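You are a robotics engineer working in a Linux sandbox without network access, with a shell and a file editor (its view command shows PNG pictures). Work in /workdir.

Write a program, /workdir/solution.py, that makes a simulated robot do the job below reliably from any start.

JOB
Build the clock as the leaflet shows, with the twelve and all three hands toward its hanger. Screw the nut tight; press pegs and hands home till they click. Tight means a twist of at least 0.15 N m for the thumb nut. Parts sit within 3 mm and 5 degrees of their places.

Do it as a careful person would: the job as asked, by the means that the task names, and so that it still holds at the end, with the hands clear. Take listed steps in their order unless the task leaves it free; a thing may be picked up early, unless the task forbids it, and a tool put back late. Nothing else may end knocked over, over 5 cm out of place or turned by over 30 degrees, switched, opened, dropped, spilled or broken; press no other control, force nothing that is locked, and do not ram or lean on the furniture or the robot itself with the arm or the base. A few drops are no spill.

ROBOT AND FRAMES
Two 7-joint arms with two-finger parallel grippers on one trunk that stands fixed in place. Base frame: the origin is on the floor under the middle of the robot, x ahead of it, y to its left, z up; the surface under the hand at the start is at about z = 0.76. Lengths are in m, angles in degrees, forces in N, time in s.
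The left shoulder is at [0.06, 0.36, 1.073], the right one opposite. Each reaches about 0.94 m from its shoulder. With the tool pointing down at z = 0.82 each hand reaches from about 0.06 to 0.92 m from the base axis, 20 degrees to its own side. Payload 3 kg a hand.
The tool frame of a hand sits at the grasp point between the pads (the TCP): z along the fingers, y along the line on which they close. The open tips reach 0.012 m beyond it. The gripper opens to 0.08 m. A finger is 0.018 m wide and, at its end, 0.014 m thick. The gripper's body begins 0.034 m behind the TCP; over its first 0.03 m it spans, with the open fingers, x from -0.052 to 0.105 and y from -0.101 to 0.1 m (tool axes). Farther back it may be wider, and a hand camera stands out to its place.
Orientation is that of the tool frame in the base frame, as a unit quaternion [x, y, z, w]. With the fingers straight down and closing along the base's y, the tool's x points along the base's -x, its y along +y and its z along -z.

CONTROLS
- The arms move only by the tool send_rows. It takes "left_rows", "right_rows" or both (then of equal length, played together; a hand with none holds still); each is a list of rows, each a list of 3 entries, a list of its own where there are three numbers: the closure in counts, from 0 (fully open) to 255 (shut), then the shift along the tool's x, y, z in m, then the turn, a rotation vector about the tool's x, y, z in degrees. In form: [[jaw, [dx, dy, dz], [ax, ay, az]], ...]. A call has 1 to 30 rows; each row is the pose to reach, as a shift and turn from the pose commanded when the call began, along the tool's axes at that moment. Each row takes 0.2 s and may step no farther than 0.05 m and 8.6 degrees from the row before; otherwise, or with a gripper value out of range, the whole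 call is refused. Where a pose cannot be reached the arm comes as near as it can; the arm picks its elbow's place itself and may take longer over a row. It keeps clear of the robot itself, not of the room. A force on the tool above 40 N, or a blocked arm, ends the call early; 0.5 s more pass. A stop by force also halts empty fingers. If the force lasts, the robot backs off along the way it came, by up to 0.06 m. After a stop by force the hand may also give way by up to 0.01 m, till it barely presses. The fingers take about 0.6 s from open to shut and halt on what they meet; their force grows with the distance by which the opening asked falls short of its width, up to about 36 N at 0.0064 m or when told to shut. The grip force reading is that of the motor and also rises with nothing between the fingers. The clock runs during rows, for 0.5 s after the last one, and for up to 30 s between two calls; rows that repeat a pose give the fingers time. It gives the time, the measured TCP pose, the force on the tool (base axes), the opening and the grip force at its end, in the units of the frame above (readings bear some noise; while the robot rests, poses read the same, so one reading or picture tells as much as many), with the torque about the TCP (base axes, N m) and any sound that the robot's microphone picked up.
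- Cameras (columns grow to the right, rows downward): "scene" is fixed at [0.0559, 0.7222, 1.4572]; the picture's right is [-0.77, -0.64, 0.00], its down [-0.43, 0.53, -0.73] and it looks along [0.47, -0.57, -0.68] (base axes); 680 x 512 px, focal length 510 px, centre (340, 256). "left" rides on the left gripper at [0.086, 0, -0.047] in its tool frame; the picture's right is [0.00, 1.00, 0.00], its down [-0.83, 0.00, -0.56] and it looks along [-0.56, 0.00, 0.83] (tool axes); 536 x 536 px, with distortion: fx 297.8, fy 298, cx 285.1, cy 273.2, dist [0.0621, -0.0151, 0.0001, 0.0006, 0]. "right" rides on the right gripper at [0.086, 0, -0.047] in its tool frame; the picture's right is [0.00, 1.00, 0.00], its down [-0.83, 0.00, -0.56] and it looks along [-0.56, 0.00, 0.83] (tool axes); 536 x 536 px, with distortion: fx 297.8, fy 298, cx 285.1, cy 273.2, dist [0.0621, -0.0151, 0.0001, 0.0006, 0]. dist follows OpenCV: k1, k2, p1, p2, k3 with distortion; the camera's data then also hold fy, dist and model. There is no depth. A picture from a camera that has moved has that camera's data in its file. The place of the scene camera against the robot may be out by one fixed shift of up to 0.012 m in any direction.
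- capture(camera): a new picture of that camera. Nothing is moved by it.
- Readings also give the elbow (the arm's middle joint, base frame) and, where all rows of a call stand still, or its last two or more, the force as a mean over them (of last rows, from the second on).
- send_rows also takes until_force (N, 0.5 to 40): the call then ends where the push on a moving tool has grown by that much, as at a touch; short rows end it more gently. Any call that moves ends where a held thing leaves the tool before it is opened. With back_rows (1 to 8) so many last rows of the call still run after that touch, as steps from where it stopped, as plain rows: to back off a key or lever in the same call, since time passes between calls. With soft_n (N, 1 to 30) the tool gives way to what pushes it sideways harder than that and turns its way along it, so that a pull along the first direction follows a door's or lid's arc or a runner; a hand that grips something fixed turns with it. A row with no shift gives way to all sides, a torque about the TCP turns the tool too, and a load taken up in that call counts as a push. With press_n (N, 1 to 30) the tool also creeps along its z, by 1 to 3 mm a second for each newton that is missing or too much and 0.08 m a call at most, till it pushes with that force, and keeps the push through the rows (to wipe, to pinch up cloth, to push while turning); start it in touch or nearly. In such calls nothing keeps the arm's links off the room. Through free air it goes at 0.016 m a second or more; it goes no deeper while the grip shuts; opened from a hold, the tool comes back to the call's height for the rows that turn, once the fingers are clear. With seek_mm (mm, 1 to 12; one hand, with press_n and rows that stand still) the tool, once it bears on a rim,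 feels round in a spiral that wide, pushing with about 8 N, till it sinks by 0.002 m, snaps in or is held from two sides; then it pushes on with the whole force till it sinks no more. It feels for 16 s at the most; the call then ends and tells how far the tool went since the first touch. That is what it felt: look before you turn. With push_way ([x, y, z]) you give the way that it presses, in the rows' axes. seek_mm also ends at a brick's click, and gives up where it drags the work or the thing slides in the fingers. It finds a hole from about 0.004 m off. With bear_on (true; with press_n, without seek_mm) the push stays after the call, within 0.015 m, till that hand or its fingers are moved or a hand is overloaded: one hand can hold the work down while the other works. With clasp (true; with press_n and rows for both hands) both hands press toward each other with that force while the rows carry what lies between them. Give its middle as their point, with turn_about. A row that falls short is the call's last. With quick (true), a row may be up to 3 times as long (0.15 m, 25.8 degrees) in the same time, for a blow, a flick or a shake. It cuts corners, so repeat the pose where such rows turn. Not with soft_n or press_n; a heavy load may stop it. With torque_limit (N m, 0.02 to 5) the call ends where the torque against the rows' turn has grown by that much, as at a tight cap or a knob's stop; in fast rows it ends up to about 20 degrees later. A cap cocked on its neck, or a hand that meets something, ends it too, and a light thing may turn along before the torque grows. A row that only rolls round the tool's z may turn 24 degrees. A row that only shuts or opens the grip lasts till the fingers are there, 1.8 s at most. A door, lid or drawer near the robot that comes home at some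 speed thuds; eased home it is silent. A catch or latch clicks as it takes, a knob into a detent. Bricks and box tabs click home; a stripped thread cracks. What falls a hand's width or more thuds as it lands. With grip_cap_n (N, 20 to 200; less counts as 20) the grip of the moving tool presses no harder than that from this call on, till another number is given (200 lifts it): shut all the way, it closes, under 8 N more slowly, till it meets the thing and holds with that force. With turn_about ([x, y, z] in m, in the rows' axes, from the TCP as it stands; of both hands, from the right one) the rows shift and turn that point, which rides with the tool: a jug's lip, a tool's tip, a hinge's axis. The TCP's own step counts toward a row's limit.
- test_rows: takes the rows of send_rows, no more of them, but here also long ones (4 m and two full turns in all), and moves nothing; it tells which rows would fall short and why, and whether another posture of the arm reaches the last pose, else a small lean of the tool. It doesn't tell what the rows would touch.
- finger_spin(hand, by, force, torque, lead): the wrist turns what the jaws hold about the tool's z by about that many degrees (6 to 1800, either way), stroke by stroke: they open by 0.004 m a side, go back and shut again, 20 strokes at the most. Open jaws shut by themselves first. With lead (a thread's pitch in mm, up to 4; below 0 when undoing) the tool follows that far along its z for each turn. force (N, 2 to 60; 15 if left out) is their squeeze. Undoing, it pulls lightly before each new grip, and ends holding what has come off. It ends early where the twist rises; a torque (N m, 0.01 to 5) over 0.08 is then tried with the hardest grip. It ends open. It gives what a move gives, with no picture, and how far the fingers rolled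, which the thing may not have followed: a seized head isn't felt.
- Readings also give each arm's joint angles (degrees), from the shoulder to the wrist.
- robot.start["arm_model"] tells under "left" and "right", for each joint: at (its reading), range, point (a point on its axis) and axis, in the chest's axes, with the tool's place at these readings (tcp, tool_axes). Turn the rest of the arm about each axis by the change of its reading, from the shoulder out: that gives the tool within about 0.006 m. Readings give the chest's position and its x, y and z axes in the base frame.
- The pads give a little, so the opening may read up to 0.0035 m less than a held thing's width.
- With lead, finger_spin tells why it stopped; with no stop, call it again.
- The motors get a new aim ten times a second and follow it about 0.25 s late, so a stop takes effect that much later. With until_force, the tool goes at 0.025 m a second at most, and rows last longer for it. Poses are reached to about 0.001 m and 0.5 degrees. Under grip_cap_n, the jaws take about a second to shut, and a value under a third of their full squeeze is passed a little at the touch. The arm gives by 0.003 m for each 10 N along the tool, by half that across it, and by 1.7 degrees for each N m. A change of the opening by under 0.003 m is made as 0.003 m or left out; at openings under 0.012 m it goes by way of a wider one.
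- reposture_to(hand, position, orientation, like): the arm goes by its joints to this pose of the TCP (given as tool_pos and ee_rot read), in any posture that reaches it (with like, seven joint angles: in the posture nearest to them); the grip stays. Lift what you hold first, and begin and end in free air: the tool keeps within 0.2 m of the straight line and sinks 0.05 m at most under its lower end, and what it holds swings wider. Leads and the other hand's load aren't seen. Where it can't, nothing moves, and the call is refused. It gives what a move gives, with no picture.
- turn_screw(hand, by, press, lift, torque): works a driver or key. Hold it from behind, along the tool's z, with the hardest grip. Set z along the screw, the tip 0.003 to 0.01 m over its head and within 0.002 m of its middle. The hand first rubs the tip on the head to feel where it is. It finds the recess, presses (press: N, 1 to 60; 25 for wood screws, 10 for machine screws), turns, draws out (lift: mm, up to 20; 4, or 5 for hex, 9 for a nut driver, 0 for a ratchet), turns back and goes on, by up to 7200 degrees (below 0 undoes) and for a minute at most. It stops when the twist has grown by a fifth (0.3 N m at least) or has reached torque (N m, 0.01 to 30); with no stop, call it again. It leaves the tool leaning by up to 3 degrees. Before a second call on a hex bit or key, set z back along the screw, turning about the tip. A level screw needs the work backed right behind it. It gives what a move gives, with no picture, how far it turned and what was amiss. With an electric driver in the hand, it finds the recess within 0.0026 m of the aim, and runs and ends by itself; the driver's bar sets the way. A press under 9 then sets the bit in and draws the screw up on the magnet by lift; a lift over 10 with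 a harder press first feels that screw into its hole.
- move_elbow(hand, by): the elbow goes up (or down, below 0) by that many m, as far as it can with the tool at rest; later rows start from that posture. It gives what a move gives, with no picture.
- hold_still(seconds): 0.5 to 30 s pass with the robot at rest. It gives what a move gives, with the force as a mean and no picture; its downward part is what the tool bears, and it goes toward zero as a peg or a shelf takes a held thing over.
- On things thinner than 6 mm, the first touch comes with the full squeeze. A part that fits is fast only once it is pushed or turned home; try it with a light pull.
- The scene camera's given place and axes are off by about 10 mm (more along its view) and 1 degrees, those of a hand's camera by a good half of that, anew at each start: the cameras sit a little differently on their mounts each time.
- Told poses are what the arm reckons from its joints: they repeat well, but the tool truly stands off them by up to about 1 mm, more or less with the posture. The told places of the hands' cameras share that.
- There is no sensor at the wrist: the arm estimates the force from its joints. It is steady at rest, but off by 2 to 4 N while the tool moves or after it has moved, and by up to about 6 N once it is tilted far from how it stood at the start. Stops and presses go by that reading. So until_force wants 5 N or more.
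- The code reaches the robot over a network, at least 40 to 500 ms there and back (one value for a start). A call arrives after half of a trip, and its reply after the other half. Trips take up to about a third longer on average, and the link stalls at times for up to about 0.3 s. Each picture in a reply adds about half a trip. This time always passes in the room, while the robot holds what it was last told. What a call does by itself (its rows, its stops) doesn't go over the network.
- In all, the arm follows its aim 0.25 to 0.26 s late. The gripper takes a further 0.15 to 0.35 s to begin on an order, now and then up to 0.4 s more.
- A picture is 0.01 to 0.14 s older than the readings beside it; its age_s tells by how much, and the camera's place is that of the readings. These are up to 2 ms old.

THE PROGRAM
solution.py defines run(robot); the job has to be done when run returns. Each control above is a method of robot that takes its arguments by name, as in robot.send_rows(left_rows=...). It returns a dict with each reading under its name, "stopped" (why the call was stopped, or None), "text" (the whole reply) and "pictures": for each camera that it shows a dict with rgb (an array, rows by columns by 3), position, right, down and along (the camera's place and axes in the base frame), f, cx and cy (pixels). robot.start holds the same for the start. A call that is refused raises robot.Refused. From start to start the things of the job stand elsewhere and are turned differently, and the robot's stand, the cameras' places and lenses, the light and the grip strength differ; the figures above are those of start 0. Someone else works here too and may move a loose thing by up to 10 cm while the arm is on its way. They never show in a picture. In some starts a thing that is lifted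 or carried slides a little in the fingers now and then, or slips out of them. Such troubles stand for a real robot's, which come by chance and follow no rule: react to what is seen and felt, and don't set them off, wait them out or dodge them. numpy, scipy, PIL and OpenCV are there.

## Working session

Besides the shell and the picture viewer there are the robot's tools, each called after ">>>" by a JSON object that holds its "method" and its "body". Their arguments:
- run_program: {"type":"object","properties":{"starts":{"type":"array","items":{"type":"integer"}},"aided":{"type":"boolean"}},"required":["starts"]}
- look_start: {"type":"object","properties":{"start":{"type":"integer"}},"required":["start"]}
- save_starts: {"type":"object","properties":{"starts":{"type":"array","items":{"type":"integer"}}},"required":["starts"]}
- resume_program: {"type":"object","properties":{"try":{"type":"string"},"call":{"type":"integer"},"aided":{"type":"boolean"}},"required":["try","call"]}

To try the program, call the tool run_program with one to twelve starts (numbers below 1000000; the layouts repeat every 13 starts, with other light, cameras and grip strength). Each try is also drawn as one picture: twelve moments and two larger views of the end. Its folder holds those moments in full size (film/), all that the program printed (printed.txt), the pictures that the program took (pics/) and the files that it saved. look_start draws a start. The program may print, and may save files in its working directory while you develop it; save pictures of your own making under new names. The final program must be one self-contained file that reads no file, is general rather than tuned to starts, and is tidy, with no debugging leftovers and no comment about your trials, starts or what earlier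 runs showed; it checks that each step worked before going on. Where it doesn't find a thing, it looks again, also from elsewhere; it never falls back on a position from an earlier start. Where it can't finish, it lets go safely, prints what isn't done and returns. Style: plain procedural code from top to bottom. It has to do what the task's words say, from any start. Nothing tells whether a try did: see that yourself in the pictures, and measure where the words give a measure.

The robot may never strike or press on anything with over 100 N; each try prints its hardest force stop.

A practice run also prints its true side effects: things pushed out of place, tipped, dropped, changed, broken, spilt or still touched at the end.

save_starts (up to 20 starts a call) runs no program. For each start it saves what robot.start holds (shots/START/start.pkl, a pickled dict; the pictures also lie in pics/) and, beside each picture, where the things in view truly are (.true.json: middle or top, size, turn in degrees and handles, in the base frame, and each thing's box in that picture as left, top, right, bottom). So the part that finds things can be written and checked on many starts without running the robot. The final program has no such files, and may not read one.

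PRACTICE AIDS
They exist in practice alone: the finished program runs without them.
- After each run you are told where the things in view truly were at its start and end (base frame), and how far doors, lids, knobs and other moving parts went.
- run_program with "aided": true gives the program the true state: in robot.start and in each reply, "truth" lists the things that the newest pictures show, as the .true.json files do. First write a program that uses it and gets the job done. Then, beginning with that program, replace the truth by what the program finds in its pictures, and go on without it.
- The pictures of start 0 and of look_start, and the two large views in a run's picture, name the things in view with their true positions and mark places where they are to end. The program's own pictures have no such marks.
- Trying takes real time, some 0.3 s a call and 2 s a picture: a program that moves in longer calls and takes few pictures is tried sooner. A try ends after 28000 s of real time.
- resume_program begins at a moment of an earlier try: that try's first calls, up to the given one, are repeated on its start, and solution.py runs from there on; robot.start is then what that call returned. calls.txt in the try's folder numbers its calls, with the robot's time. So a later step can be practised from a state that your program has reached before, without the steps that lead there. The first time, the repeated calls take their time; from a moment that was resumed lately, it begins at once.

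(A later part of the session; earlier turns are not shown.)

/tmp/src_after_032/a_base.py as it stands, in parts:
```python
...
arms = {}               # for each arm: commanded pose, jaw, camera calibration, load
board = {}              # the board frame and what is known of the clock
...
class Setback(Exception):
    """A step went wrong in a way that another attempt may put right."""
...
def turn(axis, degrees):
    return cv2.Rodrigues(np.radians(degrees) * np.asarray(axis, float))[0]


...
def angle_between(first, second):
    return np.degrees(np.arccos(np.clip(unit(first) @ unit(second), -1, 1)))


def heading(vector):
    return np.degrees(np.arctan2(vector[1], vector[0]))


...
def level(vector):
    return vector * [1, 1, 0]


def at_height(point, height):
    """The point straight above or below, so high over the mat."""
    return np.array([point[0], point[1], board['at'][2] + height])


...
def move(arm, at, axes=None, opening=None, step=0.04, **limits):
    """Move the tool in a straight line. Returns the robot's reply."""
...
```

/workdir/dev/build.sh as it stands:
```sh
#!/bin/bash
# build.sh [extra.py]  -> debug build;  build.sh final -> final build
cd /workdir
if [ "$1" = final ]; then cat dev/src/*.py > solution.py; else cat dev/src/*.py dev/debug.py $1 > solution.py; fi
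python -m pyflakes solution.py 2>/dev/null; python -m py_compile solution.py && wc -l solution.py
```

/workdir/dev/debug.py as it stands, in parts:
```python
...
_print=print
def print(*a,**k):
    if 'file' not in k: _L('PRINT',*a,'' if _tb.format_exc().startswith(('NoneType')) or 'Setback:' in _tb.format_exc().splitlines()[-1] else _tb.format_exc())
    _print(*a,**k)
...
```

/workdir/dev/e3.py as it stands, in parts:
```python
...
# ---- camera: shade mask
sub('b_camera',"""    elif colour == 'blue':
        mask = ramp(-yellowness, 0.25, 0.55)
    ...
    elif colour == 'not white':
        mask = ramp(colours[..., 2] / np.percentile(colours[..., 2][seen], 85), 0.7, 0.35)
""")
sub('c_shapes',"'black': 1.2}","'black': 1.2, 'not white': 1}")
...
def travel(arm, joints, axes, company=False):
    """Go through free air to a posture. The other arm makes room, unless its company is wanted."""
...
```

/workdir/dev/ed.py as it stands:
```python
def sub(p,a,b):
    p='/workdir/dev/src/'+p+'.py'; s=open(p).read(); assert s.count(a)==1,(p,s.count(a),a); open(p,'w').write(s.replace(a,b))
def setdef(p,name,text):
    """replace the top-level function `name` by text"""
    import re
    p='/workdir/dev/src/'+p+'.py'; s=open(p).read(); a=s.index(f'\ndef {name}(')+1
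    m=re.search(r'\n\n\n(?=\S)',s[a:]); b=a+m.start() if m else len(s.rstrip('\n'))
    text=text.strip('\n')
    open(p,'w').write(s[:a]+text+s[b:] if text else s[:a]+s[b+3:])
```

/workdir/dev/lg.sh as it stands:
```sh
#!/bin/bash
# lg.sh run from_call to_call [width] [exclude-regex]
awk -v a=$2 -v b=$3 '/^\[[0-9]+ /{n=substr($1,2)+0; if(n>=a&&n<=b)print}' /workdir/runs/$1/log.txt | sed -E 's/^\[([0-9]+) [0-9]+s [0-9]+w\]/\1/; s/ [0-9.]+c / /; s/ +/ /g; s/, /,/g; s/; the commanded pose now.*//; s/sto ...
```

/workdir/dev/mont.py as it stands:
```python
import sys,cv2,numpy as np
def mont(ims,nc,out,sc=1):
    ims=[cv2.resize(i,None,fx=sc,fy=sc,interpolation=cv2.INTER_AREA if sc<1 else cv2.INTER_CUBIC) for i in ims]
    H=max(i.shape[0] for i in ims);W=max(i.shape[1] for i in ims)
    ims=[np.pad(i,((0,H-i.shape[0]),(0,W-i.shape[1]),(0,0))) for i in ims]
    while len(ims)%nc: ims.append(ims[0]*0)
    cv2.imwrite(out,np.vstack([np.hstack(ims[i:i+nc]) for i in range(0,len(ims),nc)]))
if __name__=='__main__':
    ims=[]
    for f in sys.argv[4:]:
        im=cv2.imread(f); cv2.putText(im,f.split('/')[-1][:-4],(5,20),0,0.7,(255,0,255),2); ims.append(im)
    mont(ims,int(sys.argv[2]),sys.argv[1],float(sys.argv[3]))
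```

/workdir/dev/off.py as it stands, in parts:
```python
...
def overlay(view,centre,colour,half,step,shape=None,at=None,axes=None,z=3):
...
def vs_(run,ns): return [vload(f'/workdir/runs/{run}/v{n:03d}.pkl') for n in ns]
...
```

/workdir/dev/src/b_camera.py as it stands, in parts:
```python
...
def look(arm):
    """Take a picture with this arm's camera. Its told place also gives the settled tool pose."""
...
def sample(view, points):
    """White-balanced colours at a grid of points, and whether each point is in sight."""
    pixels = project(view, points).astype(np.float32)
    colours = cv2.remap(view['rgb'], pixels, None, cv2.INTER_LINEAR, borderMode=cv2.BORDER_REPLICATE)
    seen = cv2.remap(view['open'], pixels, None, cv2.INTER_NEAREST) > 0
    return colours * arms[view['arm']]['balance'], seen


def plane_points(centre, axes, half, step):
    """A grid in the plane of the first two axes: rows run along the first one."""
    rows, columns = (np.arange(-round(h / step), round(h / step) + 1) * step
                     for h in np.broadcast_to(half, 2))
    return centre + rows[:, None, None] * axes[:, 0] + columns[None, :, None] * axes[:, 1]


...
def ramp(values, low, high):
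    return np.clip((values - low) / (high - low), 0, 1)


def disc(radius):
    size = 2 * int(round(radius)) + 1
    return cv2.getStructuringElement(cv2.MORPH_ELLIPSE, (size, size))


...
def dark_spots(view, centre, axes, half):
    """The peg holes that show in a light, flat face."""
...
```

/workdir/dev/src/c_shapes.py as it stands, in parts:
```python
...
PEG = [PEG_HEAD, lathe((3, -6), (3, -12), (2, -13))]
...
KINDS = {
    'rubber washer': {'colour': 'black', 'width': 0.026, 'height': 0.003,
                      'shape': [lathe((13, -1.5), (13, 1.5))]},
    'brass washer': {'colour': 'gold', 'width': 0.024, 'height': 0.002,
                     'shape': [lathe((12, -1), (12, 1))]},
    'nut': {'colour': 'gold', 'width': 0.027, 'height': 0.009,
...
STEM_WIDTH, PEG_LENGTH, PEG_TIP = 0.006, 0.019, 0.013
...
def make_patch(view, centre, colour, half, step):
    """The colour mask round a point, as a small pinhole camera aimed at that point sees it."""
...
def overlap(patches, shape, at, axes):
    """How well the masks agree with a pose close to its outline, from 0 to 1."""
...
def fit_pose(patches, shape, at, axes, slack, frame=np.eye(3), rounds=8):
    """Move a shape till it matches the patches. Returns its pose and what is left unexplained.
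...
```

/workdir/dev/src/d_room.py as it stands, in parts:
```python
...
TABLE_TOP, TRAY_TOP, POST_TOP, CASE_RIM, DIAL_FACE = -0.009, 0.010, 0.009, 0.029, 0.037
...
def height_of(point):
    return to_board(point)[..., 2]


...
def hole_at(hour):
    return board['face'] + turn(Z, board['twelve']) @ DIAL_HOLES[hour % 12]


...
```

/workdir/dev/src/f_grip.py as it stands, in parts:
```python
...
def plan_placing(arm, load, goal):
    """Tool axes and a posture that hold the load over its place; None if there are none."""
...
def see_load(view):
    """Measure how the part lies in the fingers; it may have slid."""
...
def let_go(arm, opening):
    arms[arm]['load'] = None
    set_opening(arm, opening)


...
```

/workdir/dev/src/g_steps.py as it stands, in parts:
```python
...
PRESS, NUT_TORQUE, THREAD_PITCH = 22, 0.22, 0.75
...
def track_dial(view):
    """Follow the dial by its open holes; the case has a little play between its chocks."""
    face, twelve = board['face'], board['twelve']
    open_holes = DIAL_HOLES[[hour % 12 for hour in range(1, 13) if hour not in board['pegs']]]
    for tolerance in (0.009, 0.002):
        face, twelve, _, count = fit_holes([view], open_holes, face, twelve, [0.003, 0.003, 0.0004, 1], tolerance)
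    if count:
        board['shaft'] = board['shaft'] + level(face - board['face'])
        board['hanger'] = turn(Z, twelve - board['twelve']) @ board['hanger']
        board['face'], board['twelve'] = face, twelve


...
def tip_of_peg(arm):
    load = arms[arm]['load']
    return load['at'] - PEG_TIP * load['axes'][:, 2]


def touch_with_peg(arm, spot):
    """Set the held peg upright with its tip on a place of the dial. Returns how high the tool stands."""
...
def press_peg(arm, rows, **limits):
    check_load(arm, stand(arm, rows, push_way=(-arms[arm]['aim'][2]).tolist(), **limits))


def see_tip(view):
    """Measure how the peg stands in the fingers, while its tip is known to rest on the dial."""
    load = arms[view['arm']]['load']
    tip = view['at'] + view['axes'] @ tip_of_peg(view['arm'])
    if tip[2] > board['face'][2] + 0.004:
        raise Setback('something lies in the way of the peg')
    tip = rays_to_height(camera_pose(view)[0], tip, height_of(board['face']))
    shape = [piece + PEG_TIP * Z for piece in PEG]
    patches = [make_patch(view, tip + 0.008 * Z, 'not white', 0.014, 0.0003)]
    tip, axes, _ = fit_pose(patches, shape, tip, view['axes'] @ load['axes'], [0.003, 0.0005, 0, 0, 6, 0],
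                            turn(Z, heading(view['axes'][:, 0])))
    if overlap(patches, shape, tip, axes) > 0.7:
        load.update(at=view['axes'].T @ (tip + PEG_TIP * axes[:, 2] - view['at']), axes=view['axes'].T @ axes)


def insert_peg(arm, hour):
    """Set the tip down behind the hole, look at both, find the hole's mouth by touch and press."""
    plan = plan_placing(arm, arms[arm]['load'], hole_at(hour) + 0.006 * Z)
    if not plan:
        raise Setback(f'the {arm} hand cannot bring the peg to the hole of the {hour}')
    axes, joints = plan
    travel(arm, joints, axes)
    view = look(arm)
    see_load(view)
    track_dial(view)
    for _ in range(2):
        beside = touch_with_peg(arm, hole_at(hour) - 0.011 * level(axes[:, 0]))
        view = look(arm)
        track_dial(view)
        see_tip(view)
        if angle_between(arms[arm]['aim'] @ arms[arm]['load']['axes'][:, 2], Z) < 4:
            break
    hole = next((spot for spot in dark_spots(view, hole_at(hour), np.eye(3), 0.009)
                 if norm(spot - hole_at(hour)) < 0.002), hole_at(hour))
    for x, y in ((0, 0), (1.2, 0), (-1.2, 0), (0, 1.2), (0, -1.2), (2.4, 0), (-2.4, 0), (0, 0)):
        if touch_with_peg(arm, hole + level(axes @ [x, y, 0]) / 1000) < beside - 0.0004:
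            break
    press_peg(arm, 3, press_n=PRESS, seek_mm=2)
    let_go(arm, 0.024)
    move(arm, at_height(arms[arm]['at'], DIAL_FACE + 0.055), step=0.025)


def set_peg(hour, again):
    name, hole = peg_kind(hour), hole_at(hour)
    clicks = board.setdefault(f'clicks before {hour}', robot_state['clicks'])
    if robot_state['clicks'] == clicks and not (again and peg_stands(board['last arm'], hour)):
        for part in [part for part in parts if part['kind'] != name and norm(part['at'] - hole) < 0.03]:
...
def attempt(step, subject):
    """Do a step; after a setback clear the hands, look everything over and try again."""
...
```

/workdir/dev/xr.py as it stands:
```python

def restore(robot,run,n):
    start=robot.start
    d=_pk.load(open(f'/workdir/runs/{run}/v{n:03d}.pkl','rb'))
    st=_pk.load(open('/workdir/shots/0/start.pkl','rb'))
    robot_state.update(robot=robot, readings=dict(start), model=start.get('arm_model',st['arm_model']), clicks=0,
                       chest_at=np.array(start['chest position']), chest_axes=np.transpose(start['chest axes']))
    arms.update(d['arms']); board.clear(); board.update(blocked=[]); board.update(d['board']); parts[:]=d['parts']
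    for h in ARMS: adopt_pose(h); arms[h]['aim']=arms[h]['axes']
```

```bash
cd /workdir; cat dev/debug.py; dev/lg.sh 033_start123 0 120 170 | head -130
```

```text
# ================= development hooks (not part of the final program)
import pickle as _pk, time as _tm, traceback as _tb
_log=open('log.txt','w',buffering=1); _D={'n':0,'calls':0,'t0':_tm.time(),'truth':None}
np.set_printoptions(suppress=True,precision=4,linewidth=200)
def _L(*a): print(f"[{_D['calls']} {robot_state['readings']['time']:.0f}s {_tm.time()-_D['t0']:.0f}w]",*a,file=_log)
def _mm(v): return str((np.asarray(v)*1000).round(1).tolist())
_call=call
def call(control,**k):
    _D['calls']+=1
    r=_call(control,**k)
    if control=='capture': _D['truth']=r.get('truth'); _D['rgb']=r['pictures'][k['camera']]['rgb']
    else:
        x=[l[:200] for l in r['text'].split('\n') if not any(l.startswith(p) for p in ('left','right','chest','time','stops so'))]
        h=k.get('hand') or ('left' if 'left_rows' in k else 'right')
        if x or 'press_n' in k: _L('   ',control,h,{a:b for a,b in k.items() if a in ('press_n','seek_mm','until_force')},r[h+'_tool_pos'],'F',r[h+'_force'],'gap',r[h+'_finger_gap'],x)
    return r
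_look=look
def look(arm):
    v=_look(arm); _D['n']+=1; v['n']=_D['n']; v['truth']=_D['truth']
    d={k:x for k,x in v.items() if k not in ('rgb','open')}
    d.update(png=cv2.imencode('.png',_D['rgb'][...,::-1])[1],arms=arms,board=board,parts=parts,call=_D['calls'],joints={h:reading(h,'joint angles') for h in ARMS})
    _pk.dump(d,open(f"v{_D['n']:03d}.pkl",'wb')); return v
def _centre(name,at,axes):
    if 'peg' in name: return at-0.0035*axes[:,2]
    if name in POINTERS: return at+axes[:,0]*{'hour hand':.0213,'minute hand':.0363,'second hand':.0388}[name]
    return at-0.004*Z if name=='dial' else at
def _err(name,at,axes,truth=None):
    c=_centre(name,at,axes); key={'gold peg':'gold hour','red peg':'red hour'}.get(name,name)
    T=[t for t in (truth or _D['truth'] or []) if key in t['name'] and 'centre' in t]
    s=f"{name} b{_mm(to_board(at))} up{axes[2,2]:.2f} hd{heading(axes[:,0] if name in POINTERS or name=='dial' else -axes[:,2]):.1f}"
    if T:
        t=min(T,key=lambda t:norm(c-t['centre'])); s+=f" err{_mm(c-t['centre'])} true yaw{wrap(t.get('yaw',0)+90):.0f} tilt{t.get('tilt')}"
    return s
def _wrap(name,after=None,before=None):
    f=globals()[name]
    def g(*a,**k):
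        if before: before(*a,**k)
        t=_tm.process_time(); r=f(*a,**k)
        if after: _L(name,f'v{_D["n"]} {_tm.process_time()-t:.1f}c',after(r,*a,**k))
        return r
    globals()[name]=g
def _held(arm):
    l=arms[arm]['load']; return f"{arm} hold{_mm(l['at'])} ax{l['axes'][:,2].round(2)} "+_err(l['kind'],arms[arm]['at']+arms[arm]['axes']@l['at'],arms[arm]['axes']@l['axes'])
def _ypr(R): y,p,r=Rotation.from_matrix(R@np.diag([-1.,1,-1])).as_euler('ZYX',degrees=True); return [round(y),round(p),round(-r)]
_wrap('calibrate',lambda r,h:f"{h} {_mm(arms[h]['calibration'][:3])} {arms[h]['calibration'][3:].round(2)} off{_mm(arms[h]['offset'])} board{board['at']} {heading(board['axes'][:,0]):.2f}")
_wrap('survey',lambda r,*a:''.join('\n      '+_err(p['kind'],p['at'],p['axes'],[t for v in r for t in v['truth'] or []])+f" q{p.get('quality',0):.2f}" for p in parts))
_wrap('look_again',lambda r,p,v:_err(p['kind'],p['at'],p['axes'])+f" q{p.get('quality',0):.2f} n{len(v)}")
_wrap('plan_grip',lambda r,*a:r and f"{r['arm']} {r['use']} c{r['cost']:.1f} {_ypr(r['axes'])} b{_mm(to_board(r['at']))} w{r['width']} o{r['opening']:.3f}")
_wrap('pick_up',lambda r,*a,**k:f"{a[1]['arm']} {a[1]['use']} gap {reading(a[1]['arm'],'finger_gap')}")
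_wrap('look_again_at_dial',lambda r,p,v:_err(p['kind'],p['at'],p['axes']))
_wrap('see_load',lambda r,v:_held(v['arm']),lambda v:_L('  prior',_held(v['arm'])))
_wrap('see_held_dial',lambda r,v:_held(v['arm']),lambda v:_L('  prior',_held(v['arm'])))
_wrap('locate_shaft',lambda r,*a:f"{r} {board['shaft']}")
_wrap('locate_hanger',lambda r,*a:f"{r} {heading(board['hanger']):.2f}")
_wrap('track_dial',lambda r,*a:f"{board['face']} {board['twelve']:.2f}")
_wrap('seen_on_shaft',lambda r,n,v:r and _err(n,*r))
_wrap('peg_stands',lambda r,a,h:f"{h} {r}")
for _n in ('put_down','hand_over','press_from_above','turn_to_hanger','tip_over','step_aside'): _wrap(_n,lambda r,*a:f"{a[0]} {r}")
_wrap('attempt',lambda r,s,x:f"==== {s.__name__} {x} {r}")
_print=print
def print(*a,**k):
    if 'file' not in k: _L('PRINT',*a,'' if _tb.format_exc().startswith(('NoneType')) or 'Setback:' in _tb.format_exc().splitlines()[-1] else _tb.format_exc())
    _print(*a,**k)
_run=run
def run(robot):
    try: _run(robot)
    except Exception: _print(_tb.format_exc()[-1200:]); _L(_tb.format_exc())
_wrap('measure_clock',lambda r,a:_err('dial',*r)+f" hanger{heading(board['hanger']):.1f} shaft{board['shaft']}")
def _hole_err(arm):
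    T=_D['truth'] or []; l=arms[arm]['load']; c=arms[arm]['at']+arms[arm]['axes']@l['at']
    P=[t for t in T if 'hour peg' in t['name'] and 'centre' in t]; D=[t for t in T if 'dial' in t['name'] and 'centre' in t]
    if not P or not D: return ''
    p=min(P,key=lambda t:norm(c-t['centre'])); h=min((np.array(D[0]['centre'])+turn(Z,D[0]['yaw']+90)@x for x in DIAL_HOLES),key=lambda h:norm(level(h-c)))
    tip=arms[arm]['at']+arms[arm]['axes']@tip_of_peg(arm); mine=min((hole_at(k) for k in range(12)),key=lambda h:norm(level(h-c)))
    return f" true peg-hole{_mm(arms[arm]['axes'].T@level(p['centre']-h))} mine tip-hole{_mm(arms[arm]['axes'].T@(tip-mine))}"
_wrap('see_tip',lambda r,v:_held(v['arm'])+_hole_err(v['arm']))
_wrap('touch_with_peg',lambda r,a,s:f"{r:.4f} miss{_mm(arms[a]['axes'].T@(arms[a]['at']+arms[a]['axes']@tip_of_peg(a)-s))}")
_wrap('shove',lambda r,p:p['kind'])
_wrap('plan_shove',lambda r,p:r and f"{r[0]} {_ypr(r[1])} {_mm(to_board(r[2]))} {_mm(to_board(r[3]))}")
2 prior left hold[0.0,0.0,9.0] ax[-0. 0. -1.] gold peg b[-122.9,188.4,83.1] up1.00 hd-101.1 err[-1.8,-0.1,-0.5] true yaw-90 tilt13
2 see_load v1 left hold[-0.3,0.1,8.8] ax[ 0.03 0. -1. ] gold peg b[-123.2,188.4,83.3] up1.00 hd172.5 err[-2.2,-0.1,-0.2] true yaw-90 tilt13
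2 track_dial v1 [0.5696 0.0989 0.8063] -0.12
4 left {'press_n': 7} [0.4965,0.066,0.8275] F [-1.0,-0.2,7.5] gap 0.0129 []
4 touch_with_peg v1 0.8275 miss[-0.0,-0.1,0.6]
5 track_dial v2 [0.5692 0.0989 0.8062] -0.28
5 see_tip v2 left hold[1.1,-0.2,8.4] ax[ 0.16 -0. -0.99] gold peg b[-132.5,190.8,50.2] up0.99 hd165.6 err[-0.8,0.3,-0.3] true yaw-90 tilt13 true peg-hole[-9.8,0.6,-0.3] m
8 left {'press_n': 7} [0.4929,0.0666,0.8272] F [-1.9,-0.8,6.2] gap 0.0129 []
8 touch_with_peg v2 0.8272 miss[-0.9,0.1,0.0]
9 track_dial v3 [0.5693 0.0993 0.8061] -0.17
9 see_tip v3 left hold[2.4,-0.2,8.4] ax[ 0.07 0. -1. ] gold peg b[-133.7,191.2,50.1] up1.00 hd-17.9 err[0.8,-0.5,-0.4] true yaw-90 tilt5 true peg-hole[-11.9,0.1,-1.9] min
12 left {'press_n': 7} [0.5046,0.0644,0.8271] F [-0.9,-0.7,7.6] gap 0.0129 []
12 touch_with_peg v3 0.8271 miss[0.6,-0.6,0.3]
15 left {'press_n': 7} [0.5054,0.0639,0.8269] F [0.2,0.4,8.0] gap 0.0129 []
15 touch_with_peg v3 0.8269 miss[0.4,-0.1,0.5]
18 left {'press_n': 7} [0.5033,0.0644,0.8272] F [-1.1,1.2,5.7] gap 0.0129 []
18 touch_with_peg v3 0.8272 miss[0.5,-0.2,0.2]
21 left {'press_n': 7} [0.5041,0.0626,0.8267] F [1.0,-0.7,7.3] gap 0.0129 []
21 touch_with_peg v3 0.8267 miss[0.5,0.3,0.7]
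22 left {'press_n': 22,'seek_mm': 2} [0.5065,0.0645,0.8188] F [-0.9,-1.7,1.7] gap 0.0125 ['the left tool went since the first touch: [0.0025,0.0018,-0.0078]','stopped in 
24 plan_grip v3 left hand over c5.4 [-169,10,-12] b[-76.7,-5.2,18.2] w0.006 o0.014
25 step_aside v3 right True
27 look_again v4 gold peg b[-92.4,-10.4,7.0] up0.00 hd11.1 err[-0.9,-0.3,-0.0] true yaw-169 tilt90 q0.93 n1
27 plan_grip v4 left hand over c6.0 [-169,10,-12] b[-76.5,-5.0,18.2] w0.006 o0.014
30 look_again v5 gold peg b[-92.4,-10.1,7.0] up0.00 hd10.5 err[-0.9,-0.0,-0.0] true yaw-169 tilt90 q0.93 n2
30 plan_grip v5 left hand over c5.3 [-170,10,-12] b[-76.5,-4.9,18.2] w0.006 o0.014
36 pick_up v5 left hand over gap 0.0046
39 prior left hold[-14.9,0.0,9.1] ax[-0.99 0. -0.17] gold peg b[0.4,-51.7,103.2] up0.77 hd90.2 err[0.4,3.0,2.5] true yaw-112 tilt70
39 see_load v6 left hold[-14.7,-0.0,10.6] ax[-0.98 0. -0.17] gold peg b[0.3,-52.6,101.9] up0.77 hd90.2 err[0.4,2.1,1.2] true yaw-112 tilt70
46 hand_over v7 left right
47 step_aside v7 left True
49 prior right hold[-0.0,-0.0,9.0] ax[-0. -0. -1.] gold peg b[-123.5,189.2,83.5] up1.00 hd-86.1 err[-3.4,0.6,-0.1] true yaw-59 tilt30
49 see_load v8 right hold[-0.3,0.0,9.2] ax[ 0.01 -0. -1. ] gold peg b[-123.8,189.3,83.2] up1.00 hd-166.2 err[-3.8,0.7,-0.3] true yaw-59 tilt30
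49 track_dial v8 [0.5694 0.1 0.8062] -0.33
51 right {'press_n': 7} [0.4971,0.0669,0.8261] F [-3.6,-2.0,7.5] gap 0.0125 []
51 touch_with_peg v8 0.8261 miss[0.6,-0.0,2.4]
52 track_dial v9 [0.5693 0.1003 0.8062] -0.36
52 see_tip v9 right hold[6.9,-0.0,7.3] ax[-0.07 0. -1. ] gold peg b[-126.6,190.6,50.2] up1.00 hd-14.1 err[3.8,-1.0,0.7] true yaw-57 tilt33 true peg-hole[-7.9,0.1,-0.1] mi
55 right {'press_n': 7} [0.4897,0.0696,0.8254] F [-2.1,-1.8,7.1] gap 0.0125 []
55 touch_with_peg v9 0.8254 miss[-0.1,-0.5,1.7]
56 track_dial v10 [0.5694 0.1005 0.8062] -0.39
56 see_tip v10 right hold[6.9,-0.0,7.3] ax[-0.07 0. -1. ] gold peg b[-134.6,193.5,49.0] up1.00 hd-38.5 err[4.5,-1.0,0.5] true yaw-53 tilt41 true peg-hole[-17.3,-0.6,1.2] 
59 right {'press_n': 7} [0.5009,0.0673,0.8252] F [-2.6,-2.0,6.2] gap 0.0125 []
59 touch_with_peg v10 0.8252 miss[0.2,-0.7,1.9]
62 right {'press_n': 7} [0.5023,0.0661,0.8246] F [-3.1,-1.9,6.1] gap 0.0125 []
62 touch_with_peg v10 0.8246 miss[0.8,-0.1,2.4]
63 right {'press_n': 22,'seek_mm': 2} [0.5051,0.0651,0.8187] F [-0.9,-0.8,-0.5] gap 0.0125 ['the right tool went since the first touch: [0.003,-0.0011,-0.0058]','stopped 
67 track_dial v11 [0.5698 0.0998 0.8063] -0.24
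67 peg_stands v11 5 True
73 right {'press_n': 28} [0.5124,0.0666,0.8313] F [0.3,-5.7,27.6] gap 0.0 []
74 press_from_above v12 right False
76 track_dial v13 [0.5693 0.0999 0.8062] -0.35
76 peg_stands v13 5 True
81 right {uf7} [0.5073,0.0645,0.8324] F [-1.0,-1.5,-0.1] gap 0.0 ["TOUCH r14
82 right {'press_n': 28} [0.5104,0.0687,0.8314] F [-2.2,0.5,28.4] gap 0.0 []
83 press_from_above v14 right False
85 track_dial v15 [0.5697 0.0998 0.8063] -0.44
85 peg_stands v15 5 False
85 PRINT Setback: the gold peg does not stand in the hole of the 5. 
94 step_aside v18 right True
98 survey v20 
100 track_dial v21 [0.5704 0.0997 0.8067] -0.51
100 peg_stands v21 5 False
100 plan_grip v21 right shift c8.9 [-22,-12,0] b[-121.7,189.6,52.3] w0.014 o0.022
102 look_again v22 gold peg b[-116.4,188.1,44.0] up0.00 hd162.3 err[2.4,-1.4,-0.0] true yaw-17 tilt90 q0.73 n1
102 plan_grip v22 right hand over c2.3 [-18,0,0] b[-134.0,193.7,51.2] w0.006 o0.014
105 look_again v23 gold peg b[-118.6,188.7,44.0] up-0.69 hd-21.2 err[5.9,-2.7,2.4] true yaw-17 tilt90 q0.64 n2
105 plan_grip v23 right shift c9.2 [-21,0,0] b[-118.6,188.7,56.0] w0.014 o0.022
108 look_again v24 gold peg b[-118.7,188.8,44.0] up-0.69 hd-22.2 err[5.8,-2.7,2.4] true yaw-17 tilt90 q0.65 n3
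108 plan_grip v24 right shift c9.3 [-22,0,0] b[-118.7,188.8,56.0] w0.014 o0.022
111 look_again v25 gold peg b[-119.3,189.1,44.0] up-0.69 hd-24.2 err[5.2,-2.5,2.4] true yaw-17 tilt90 q0.64 n4
111 plan_grip v25 right shift c9.3 [-24,0,0] b[-119.3,189.1,54.5] w0.014 o0.022
115 pick_up v25 right shift gap 0.0125
```

```bash
cd /workdir; cat > dev/t19.py <<'EOF'
import re,glob,math
for f in sorted(glob.glob('/workdir/runs/03[23]*/log.txt')):
    out=[];g=None;how=''
    for l in open(f):
        m=re.search(r'pick_up v\d+ \S+ (\w+) (fit|hand over|shift|turn over) gap (\S+)',l)
        if m: how=m.group(2); g=None
        m=re.search(r'prior (\w+) hold\[(.*?)\] ax\[(.*?)\] \w+ peg .* up(\S+) hd\S+ err\[(.*?)\] true yaw\S+ tilt(\S+)',l)
        if m:
            x=float(m.group(2).split(',')[0]); up=float(m.group(4)); t=float(m.group(6)) if m.group(6)!='None' else 0
            ax=[float(a) for a in m.group(3).split()]
            if abs(ax[2])<0.8 or ax[2]>0: g=t-math.degrees(math.acos(max(-1,min(1,up))))
            else: out.append(f"{'F' if g is None else '%+.0f'%g}>{t:.0f}")
    print(f.split('/')[-2],' '.join(out))
EOF
python dev/t19.py; grep -h "pick_up" runs/032_start123/log.txt | head -5; for s in 117 118 119 120 121 122 123 124; do grep -h "pick_up" runs/032_start$s/log.txt | grep "hand over" | awk '{printf "%s ", $NF}'; echo; done
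```

```text
032_start117 F>0 +0>1 +0>1 +0>1 F>1 F>0 F>0 -1>1 +0>1 -1>1 -1>1 -2>1
032_start118 +0>0 +1>1 +0>1 +0>1 F>0 -1>2 +0>1 +1>1 -1>1 +0>0 +0>1 +7>6 +0>1
032_start119 F>0 +0>1 -1>1 +1>1 F>0 F>0 +1>1 -1>1 -1>0 +0>1 -1>1 +0>1
032_start120 +0>1 +0>1 -1>1 -1>1 F>1 F>0 +0>1 +1>0 -1>1 +0>1 -1>2 +0>1 -1>2
032_start121 F>0 +1>2 +1>2 -3>3 +0>1 F>0 +0>2 +3>2 -1>1 +0>1 -1>1 +0>1 +1>1
032_start122 +1>2 +2>2 +0>1 +2>2 F>3 +0>1 -1>1 +0>1 +0>0 -2>3 +0>1 +2>2
032_start123 F>1 +1>1 +3>3 -1>1 F>0 F>1 F>1 +12>13 -3>3 -1>0 F>14 +3>3 +0>1 -1>1 +6>5 -1>2
032_start124 +0>0 +0>1 +1>1 -1>2 F>0 F>0 -1>2 +1>0 -3>3 -1>2 +0>1 +0>1
033_start123 F>13 +30>30 -1>1 -1>1 F>16 +1>2 -2>2 +0>1 -1>0
[57 105s 128w] pick_up v22 0.0c right fit gap 0.0234
[79 137s 163w] pick_up v28 0.0c left fit gap 0.0413
[101 171s 198w] pick_up v33 0.0c right fit gap 0.0215
[124 204s 237w] pick_up v39 0.0c right shift gap 0.0257
[142 232s 264w] pick_up v42 0.0c right fit gap 0.0257
0.0048 0.005 0.005 0.0048 0.0048 0.0045 0.0045 0.0045 0.0048 0.0048 
0.0046 0.0046 0.0046 0.0046 0.0046 0.0046 0.0046 0.0046 0.0046 0.0046 0.0049 0.0046 
0.0048 0.0045 0.0045 0.0048 0.0045 0.0045 0.0045 0.0045 0.0048 
0.0046 0.0046 0.005 0.0046 0.0046 0.0046 0.0046 0.005 0.0046 0.0046 0.0046 
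0.0051 0.0051 0.0049 0.0048 0.0048 0.0051 0.0048 0.0048 0.0046 0.0048 0.0051 
0.0046 0.0047 0.0045 0.0045 0.0048 0.0046 0.0044 0.0046 0.0048 0.0046 0.0048 
0.005 0.005 0.0046 0.005 0.005 0.005 0.005 0.005 0.005 0.005 0.005 0.005 0.005 
0.0046 0.0047 0.0046 0.0048 0.0048 0.0046 0.0048 0.0046 0.0046 0.0048 0.0046 
```

```bash
cd /workdir/dev; cat > t20.py <<'EOF'
exec(open('off.py').read())
import re
def cases():
    for f in sorted(glob.glob('/workdir/runs/03[23]*/log.txt')):
        lines=open(f).read().split('\n')
        for i,l in enumerate(lines):
            m=re.search(r'prior (\w+) hold\[(.*?)\] ax\[(.*?)\] \w+ peg .* up(\S+) hd\S+ err\[(.*?)\] true yaw\S+ tilt(\S+)',l)
            if m:
                ax=[float(a) for a in m.group(3).split()]
                if abs(ax[2])<0.8 or ax[2]>0:
                    n=int(re.search(r'see_load v(\d+)',lines[i+1]).group(1))
                    yield f.split('/')[-2],n,float(m.group(6))
if __name__=='__main__':
    ims=[]
    for run,n,t in cases():
        v=vs_(run,[n])[0]; l=arms[v['arm']]['load']
        at,ax=v['at']+v['axes']@l['at'],v['axes']@l['axes']
        e=t-angle_between(ax[:,2],Z)
        if abs(e)>4 or (len(ims)<4 and n%3==0):
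            print(run,n,round(e))
            ims.append(cv2.resize(overlay(v,at,KINDS[l['kind']]['colour'],0.016,0.0003,PEG,at,ax),(330,330)))
    while len(ims)%4: ims.append(0*ims[0])
    cv2.imwrite('/tmp/o.png',np.vstack([np.hstack(ims[i:i+4]) for i in range(0,len(ims),4)]))
EOF
python t20.py
```

```text
032_start117 60 0
032_start117 120 0
032_start117 159 -1
032_start118 66 0
032_start118 148 8
032_start123 109 13
032_start123 226 6
033_start123 6 30
```

View /tmp/o.png

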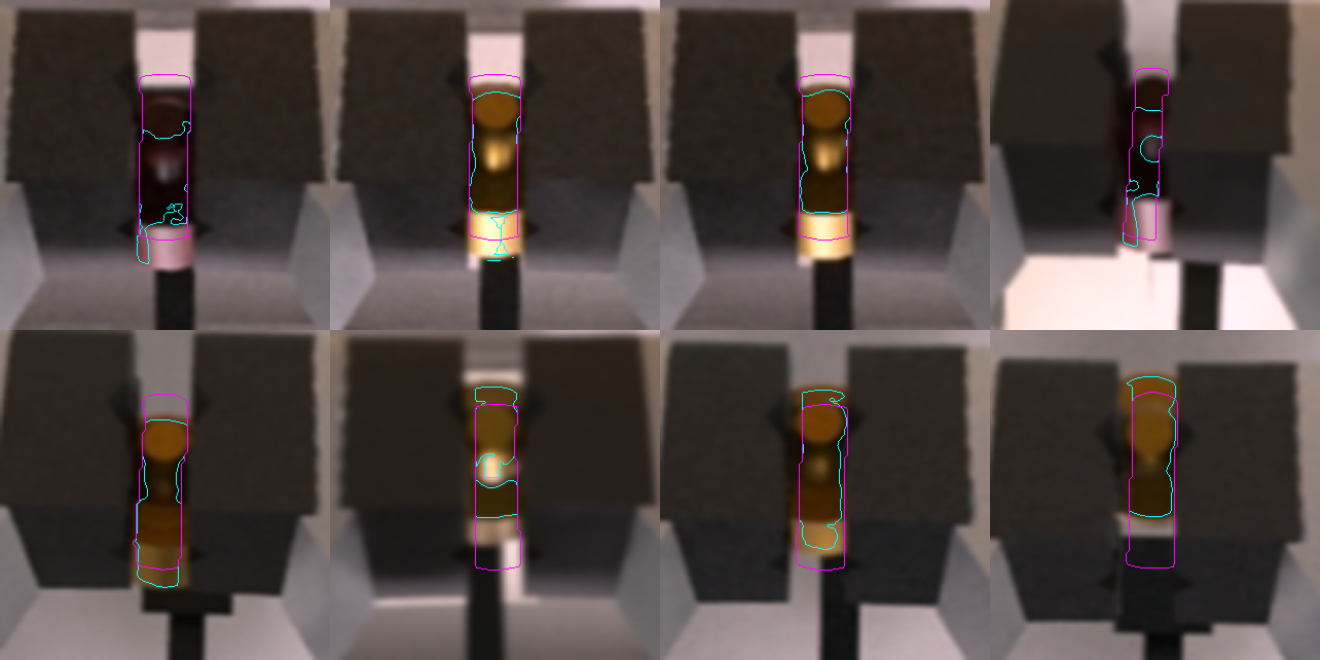

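```bash
cd /workdir/dev; grep "see_tip" ../runs/033_start123/log.txt | sed -E 's/ +/ /g' | cut -c1-230; cat > t21.py <<'EOF'
exec(open('off.py').read())
import re
ns=[int(re.search(r'see_tip v(\d+)',l).group(1)) for l in open('/workdir/runs/033_start123/log.txt') if 'see_tip' in l]
ims=[];ims2=[]
for n in ns:
    v=vs_('033_start123',[n])[0]; a=v['arm']; l=arms[a]['load']
    at=v['at']+v['axes']@l['at']
    p=make_patch(v,at-0.005*Z,'not white',0.016,0.0003)
    c,seen=sample(v,plane_points(at-0.005*Z,np.c_[p['axes'][:,1],p['axes'][:,0]],0.016,0.0003))
    w=np.percentile(c[...,2][seen],85)
    ims.append(cv2.resize(np.clip(c[...,::-1],0,255).astype(np.uint8),(220,220),interpolation=cv2.INTER_CUBIC))
    ims2.append(cv2.resize(cv2.applyColorMap(np.clip(c[...,2]/w*255,0,255).astype(np.uint8),cv2.COLORMAP_JET),(220,220),interpolation=cv2.INTER_NEAREST))
while len(ims)%6: ims.append(0*ims[0]); ims2.append(0*ims[0])
cv2.imwrite('/tmp/o.png',np.vstack([np.hstack(q[i:i+6]) for i in range(0,len(ims),6) for q in (ims,ims2)]))
EOF
python t21.py
```

```text
[5 1010s 1751w] see_tip v2 0.0c left hold[1.1, -0.2, 8.4] ax[ 0.16 -0. -0.99] gold peg b[-132.5, 190.8, 50.2] up0.99 hd165.6 err[-0.8, 0.3, -0.3] true yaw-90 tilt13 true peg-hole[-9.8, 0.6, -0.3] mine tip-hole[-10.9, 0.4, -0.4]
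[9 1013s 1764w] see_tip v3 0.0c left hold[2.4, -0.2, 8.4] ax[ 0.07 0. -1. ] gold peg b[-133.7, 191.2, 50.1] up1.00 hd-17.9 err[0.8, -0.5, -0.4] true yaw-90 tilt5 true peg-hole[-11.9, 0.1, -1.9] mine tip-hole[-9.2, 0.7, -1.5]
[52 1083s 1951w] see_tip v9 0.0c right hold[6.9, -0.0, 7.3] ax[-0.07 0. -1. ] gold peg b[-126.6, 190.6, 50.2] up1.00 hd-14.1 err[3.8, -1.0, 0.7] true yaw-57 tilt33 true peg-hole[-7.9, 0.1, -0.1] mine tip-hole[-2.1, 0.4, -0.0]
[56 1087s 1963w] see_tip v10 0.0c right hold[6.9, -0.0, 7.3] ax[-0.07 0. -1. ] gold peg b[-134.6, 193.5, 49.0] up1.00 hd-38.5 err[4.5, -1.0, 0.5] true yaw-53 tilt41 true peg-hole[-17.3, -0.6, 1.2] mine tip-hole[-11.5, -0.0, 2.0]
[185 1328s 2329w] see_tip v41 0.0c right hold[0.0, -0.1, 8.2] ax[ 0.02 -0. -1. ] gold peg b[-133.3, 193.4, 50.1] up1.00 hd97.8 err[-1.2, -0.1, 0.6] true yaw-91 tilt1 true peg-hole[-10.4, -1.4, -0.1] mine tip-hole[-9.8, -0.3, -0.1]
[221 1384s 2416w] see_tip v48 0.0c left hold[1.5, -0.3, 7.4] ax[ 0.03 -0. -1. ] gold peg b[-118.1, 252.9, 51.4] up1.00 hd-56.6 err[0.1, -0.7, 1.9] true yaw45 tilt1 true peg-hole[-9.1, -0.3, -0.1] mine tip-hole[-9.5, -0.9, -0.1]
[261 1458s 2535w] see_tip v59 0.0c left hold[4.8, -0.3, 6.2] ax[-0.09 -0. -1. ] gold peg b[-120.0, 256.5, 51.2] up1.00 hd113.5 err[-1.0, 0.1, 0.7] true yaw45 tilt15 true peg-hole[-6.0, 0.4, 0.1] mine tip-hole[-4.3, -0.5, 0.1]
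[342 1606s 2784w] see_tip v78 0.0c right hold[2.0, -0.1, 8.0] ax[ 0.01 -0. -1. ] gold peg b[-126.6, 269.7, 50.5] up1.00 hd-30.1 err[-0.5, 0.1, 1.0] true yaw43 tilt0 true peg-hole[-8.7, -0.8, -0.1] mine tip-hole[-7.9, -0.1, -0.1]
[376 1657s 2890w] see_tip v84 0.0c left hold[0.2, -0.1, 7.3] ax[ 0.03 0. -1. ] gold peg b[-98.7, 276.6, 51.3] up1.00 hd-108.2 err[0.4, -0.0, 1.8] true yaw-29 tilt3 true peg-hole[-11.7, 0.0, -0.1] mine tip-hole[-11.2, 0.3, -0.1]
[430 1745s 3054w] see_tip v92 0.0c right hold[1.4, 0.0, 7.4] ax[-0.04 -0. -1. ] gold peg b[-31.8, 282.4, 51.4] up1.00 hd26.5 err[0.6, -0.1, 1.9] true yaw-15 tilt1 true peg-hole[-9.6, 0.6, -0.2] mine tip-hole[-8.3, 0.9, -0.1]
[477 1817s 3170w] see_tip v100 0.0c left hold[2.2, -0.2, 6.8] ax[ 0.02 -0. -1. ] gold peg b[-6.5, 263.7, 51.4] up1.00 hd173.3 err[1.6, 0.1, 1.9] true yaw-88 tilt1 true peg-hole[-10.5, 0.8, -0.1] mine tip-hole[-9.2, 0.0, -0.1]
```

View /tmp/o.png

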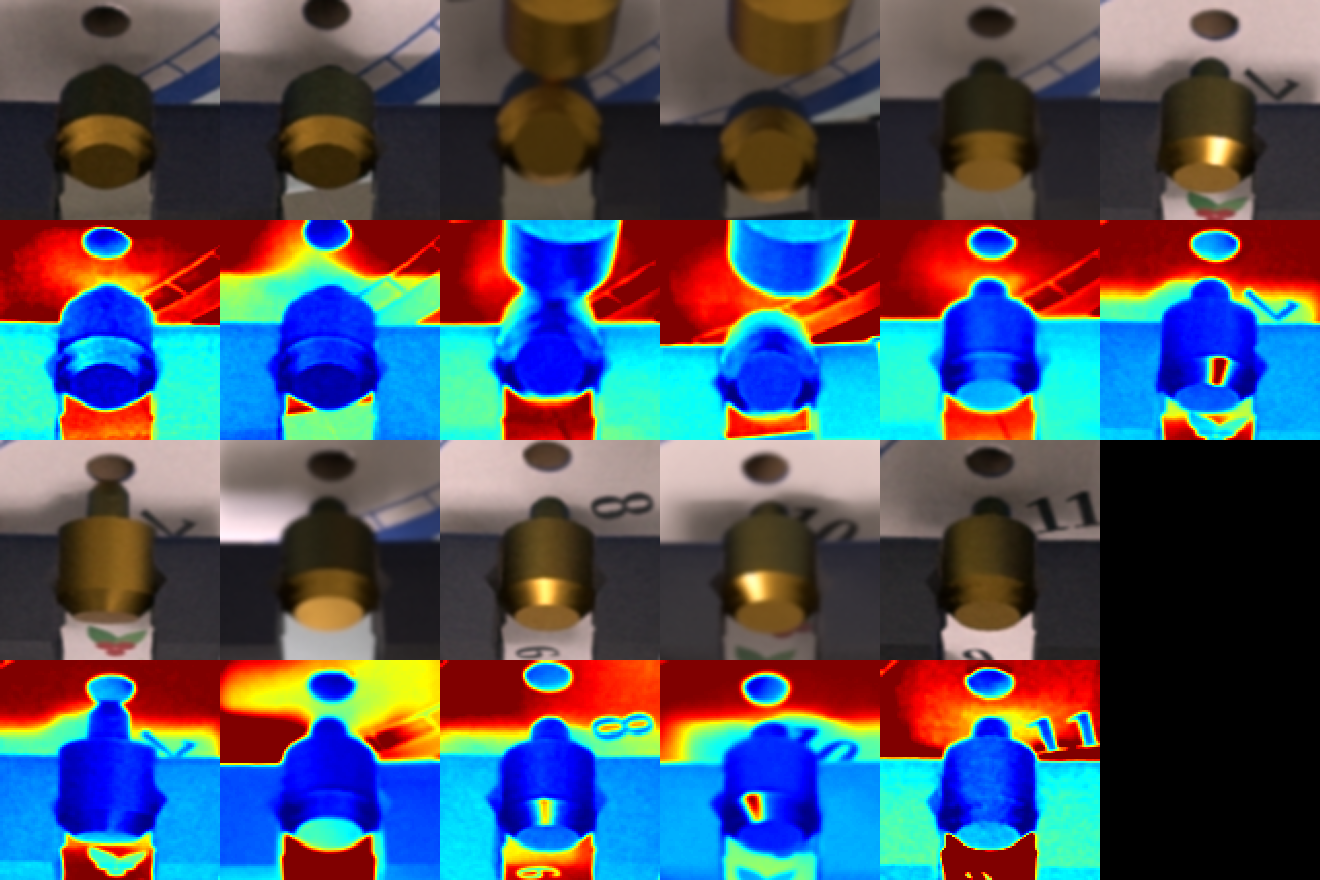

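```bash
cd /workdir/dev; cat > e19.py <<'EOF'
from ed import *
sub('b_camera',"""        mask = ramp(colours[..., 2] / np.percentile(colours[..., 2][seen], 85), 0.7, 0.35)
""","""        # The white may lie in shadow, so an edge is judged against the light beside it.
        blue = colours[..., 2] / np.percentile(colours[..., 2][seen], 85)
        core = (blue < 0.3) | (np.maximum(redness, yellowness) > 0.45)
        beside = np.maximum(cv2.dilate(blue, disc(0.0012 / step)), 0.42)
        mask = np.where(cv2.dilate(core.astype(np.uint8), disc(0.0006 / step)), ramp(blue / beside, 0.95, 0.3), 0)
        mask = np.maximum(mask, cv2.erode(core.astype(np.uint8), disc(0.0006 / step)))
""")
setdef('g_steps','see_tip','''
def see_tip(view):
    """Measure how the peg stands in the fingers, while its tip is known to rest on the dial."""
    load = arms[view['arm']]['load']
    tip = view['at'] + view['axes'] @ tip_of_peg(view['arm'])
    if tip[2] > board['face'][2] + 0.004:
        raise Setback('something lies in the way of the peg')
    head = at_height(view['at'] + view['axes'] @ load['at'], height_of(board['face']) + PEG_TIP)
    frame = turn(Z, heading(view['axes'][:, 0]))
    shape = [piece + PEG_TIP * Z for piece in PEG]
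    patches = [make_patch(view, head - 0.005 * Z, 'not white', 0.015, 0.0003)]
    fits = []
    for tilt in (-30, -15, 0, 15, 30):
        axes = turn(frame[:, 1], tilt) @ view['axes'] @ load['axes']
        tip = at_height(head - PEG_TIP * axes[:, 2], height_of(board['face']))
        fits.append(fit_pose(patches, shape, tip, axes, [0.004, 0.0005, 0, 0, 10, 0], frame))
    tip, axes, _ = min(fits, key=lambda fit: fit[2])
    if overlap(patches, shape, tip, axes) > 0.7:
        load.update(at=view['axes'].T @ (tip + PEG_TIP * axes[:, 2] - view['at']), axes=view['axes'].T @ axes)
''')
EOF
python e19.py; cat > t18.py <<'EOF'
exec(open('off.py').read())
import re
ims=[]
for run in sys.argv[1:]:
  for line in open(f'/workdir/runs/{run}/log.txt'):
    if 'see_tip' not in line: continue
    n=int(re.search(r'see_tip v(\d+)',line).group(1))
    v=vs_(run,[n])[0]; a=v['arm']; track_dial(v); see_tip(v); l=arms[a]['load']
    at,ax=v['at']+v['axes']@l['at'],v['axes']@l['axes']
    T=min([t for t in v['truth'] if 'hour peg' in t['name']],key=lambda t:norm(at-t['centre']))
    print(n,'hold',(l['at']*1000).round(1),'tilt %.1f true %s'%(angle_between(ax[:,2],Z),T.get('tilt')),'err',(v['axes'].T@(at-0.0035*ax[:,2]-T['centre'])*1000).round(1))
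    ims.append(cv2.resize(overlay(v,at-0.005*Z,'not white',0.015,0.0003,PEG,at,ax),(300,300)))
while len(ims)%4: ims.append(0*ims[0])
cv2.imwrite('/tmp/o.png',np.vstack([np.hstack(ims[i:i+4]) for i in range(0,min(len(ims),16),4)]))
EOF
python t18.py 033_start123
```

```text
2 hold [ 1.  -0.2  8.6] tilt 11.8 true 13 err [-1.3 -0.1  0.4]
3 hold [ 1.4 -0.3  8.2] tilt 3.5 true 5 err [-0.7  0.2  0.3]
9 hold [0.2 0.1 9.9] tilt 37.3 true 33 err [-1.   0.1  1.2]
10 hold [-1.7  0.1 10.8] tilt 46.6 true 41 err [-6.6 -0.   1.7]
41 hold [-0.  -0.2  8.2] tilt 0.6 true 1 err [-1.1  0.4 -0.6]
48 hold [ 1.4 -0.2  7.4] tilt 0.5 true 1 err [-0.7 -0.2 -1.9]
59 hold [ 2.6 -0.1  7. ] tilt 19.6 true 15 err [-0.6 -0.7 -0.1]
78 hold [ 1.7 -0.2  8. ] tilt 0.8 true 0 err [-0.7  0.2 -1. ]
84 hold [-0.2 -0.3  7.3] tilt 0.6 true 3 err [-0.2  0.3 -1.8]
92 hold [1.8 0.  7.4] tilt 0.3 true 1 err [ 0.7  0.4 -1.9]
100 hold [ 2.  -0.2  6.8] tilt 1.5 true 1 err [ 1.3 -0.5 -1.9]
```

View /tmp/o.png

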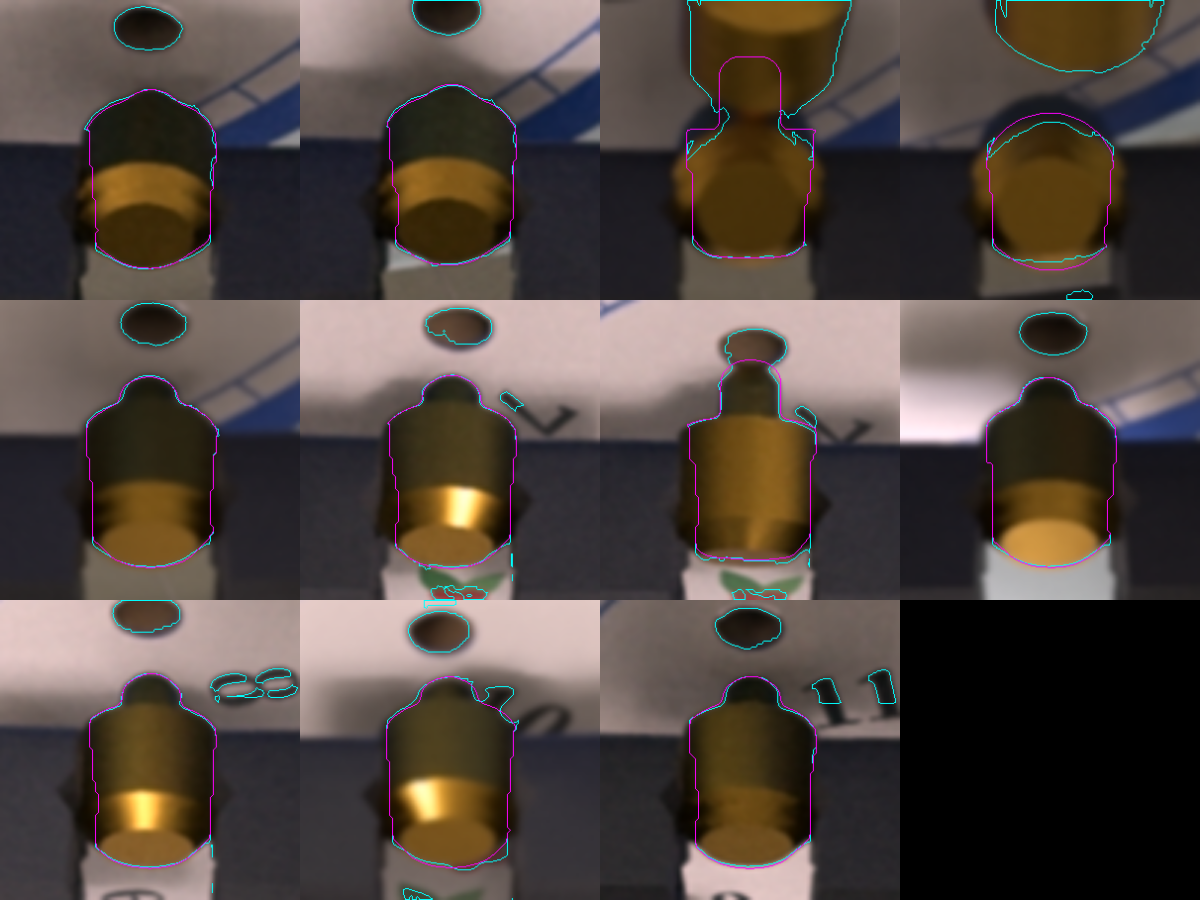

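```bash
cd /workdir/dev; cat > e20.py <<'EOF'
from ed import *
sub('g_steps',"[0.003, 0.003, 0.0004, 1], tolerance)","[0.003, 0.003, 0.00002, 1], tolerance)")
setdef('g_steps','insert_peg','''
def insert_peg(arm, hour):
    """Set the tip down behind the hole, look at both, find the hole's mouth by touch and press."""
    load = arms[arm]['load']
    plan = plan_placing(arm, load, hole_at(hour) + 0.006 * Z)
    if not plan:
        raise Setback(f'the {arm} hand cannot bring the peg to the hole of the {hour}')
    axes, joints = plan
    travel(arm, joints, axes)
    view = look(arm)
    see_load(view)
    track_dial(view)
    for _ in range(3):
        beside = touch_with_peg(arm, hole_at(hour) - 0.011 * level(axes[:, 0]))
        view = look(arm)
        track_dial(view)
        see_tip(view)
        if angle_between(load['axes'][:, 2], -Z) > 22:
            raise Setback('the peg sits askew in the fingers')
        if angle_between(arms[arm]['aim'] @ load['axes'][:, 2], Z) < 4:
            break
    hole = next((spot for spot in dark_spots(view, hole_at(hour), np.eye(3), 0.009)
                 if norm(spot - hole_at(hour)) < 0.002), hole_at(hour))
    if any(touch_with_peg(arm, hole + level(axes @ [x, y, 0]) / 1000) < beside - 0.0008
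           for x, y in ((0, 0), (1.2, 0), (-1.2, 0), (0, 1.2), (0, -1.2), (2.4, 0), (-2.4, 0), (0, 0))):
        press_peg(arm, 8, press_n=PRESS)
    else:
        press_peg(arm, 3, press_n=PRESS, seek_mm=2)
    let_go(arm, 0.024)
    move(arm, at_height(arms[arm]['at'], DIAL_FACE + 0.055), step=0.025)
''')
EOF
python e20.py; cat > x6.py <<'EOF'
exec(open('/workdir/dev/xr.py').read())
def run(robot):
    restore(robot,'032_start123',111)
    try:
        board['clicks before 5']=0; board['last arm']='left'; insert_peg('left',5)
        attempt(lambda h,again:set_peg(h,True),5)
        for h in (7,8,10,11): attempt(set_peg,h)
    except Exception: _print(_tb.format_exc()[-1200:])
EOF
cat xr.py > /tmp/x.py; sed 1d x6.py >> /tmp/x.py; ./build.sh /tmp/x.py
```

```text
2397 solution.py
```

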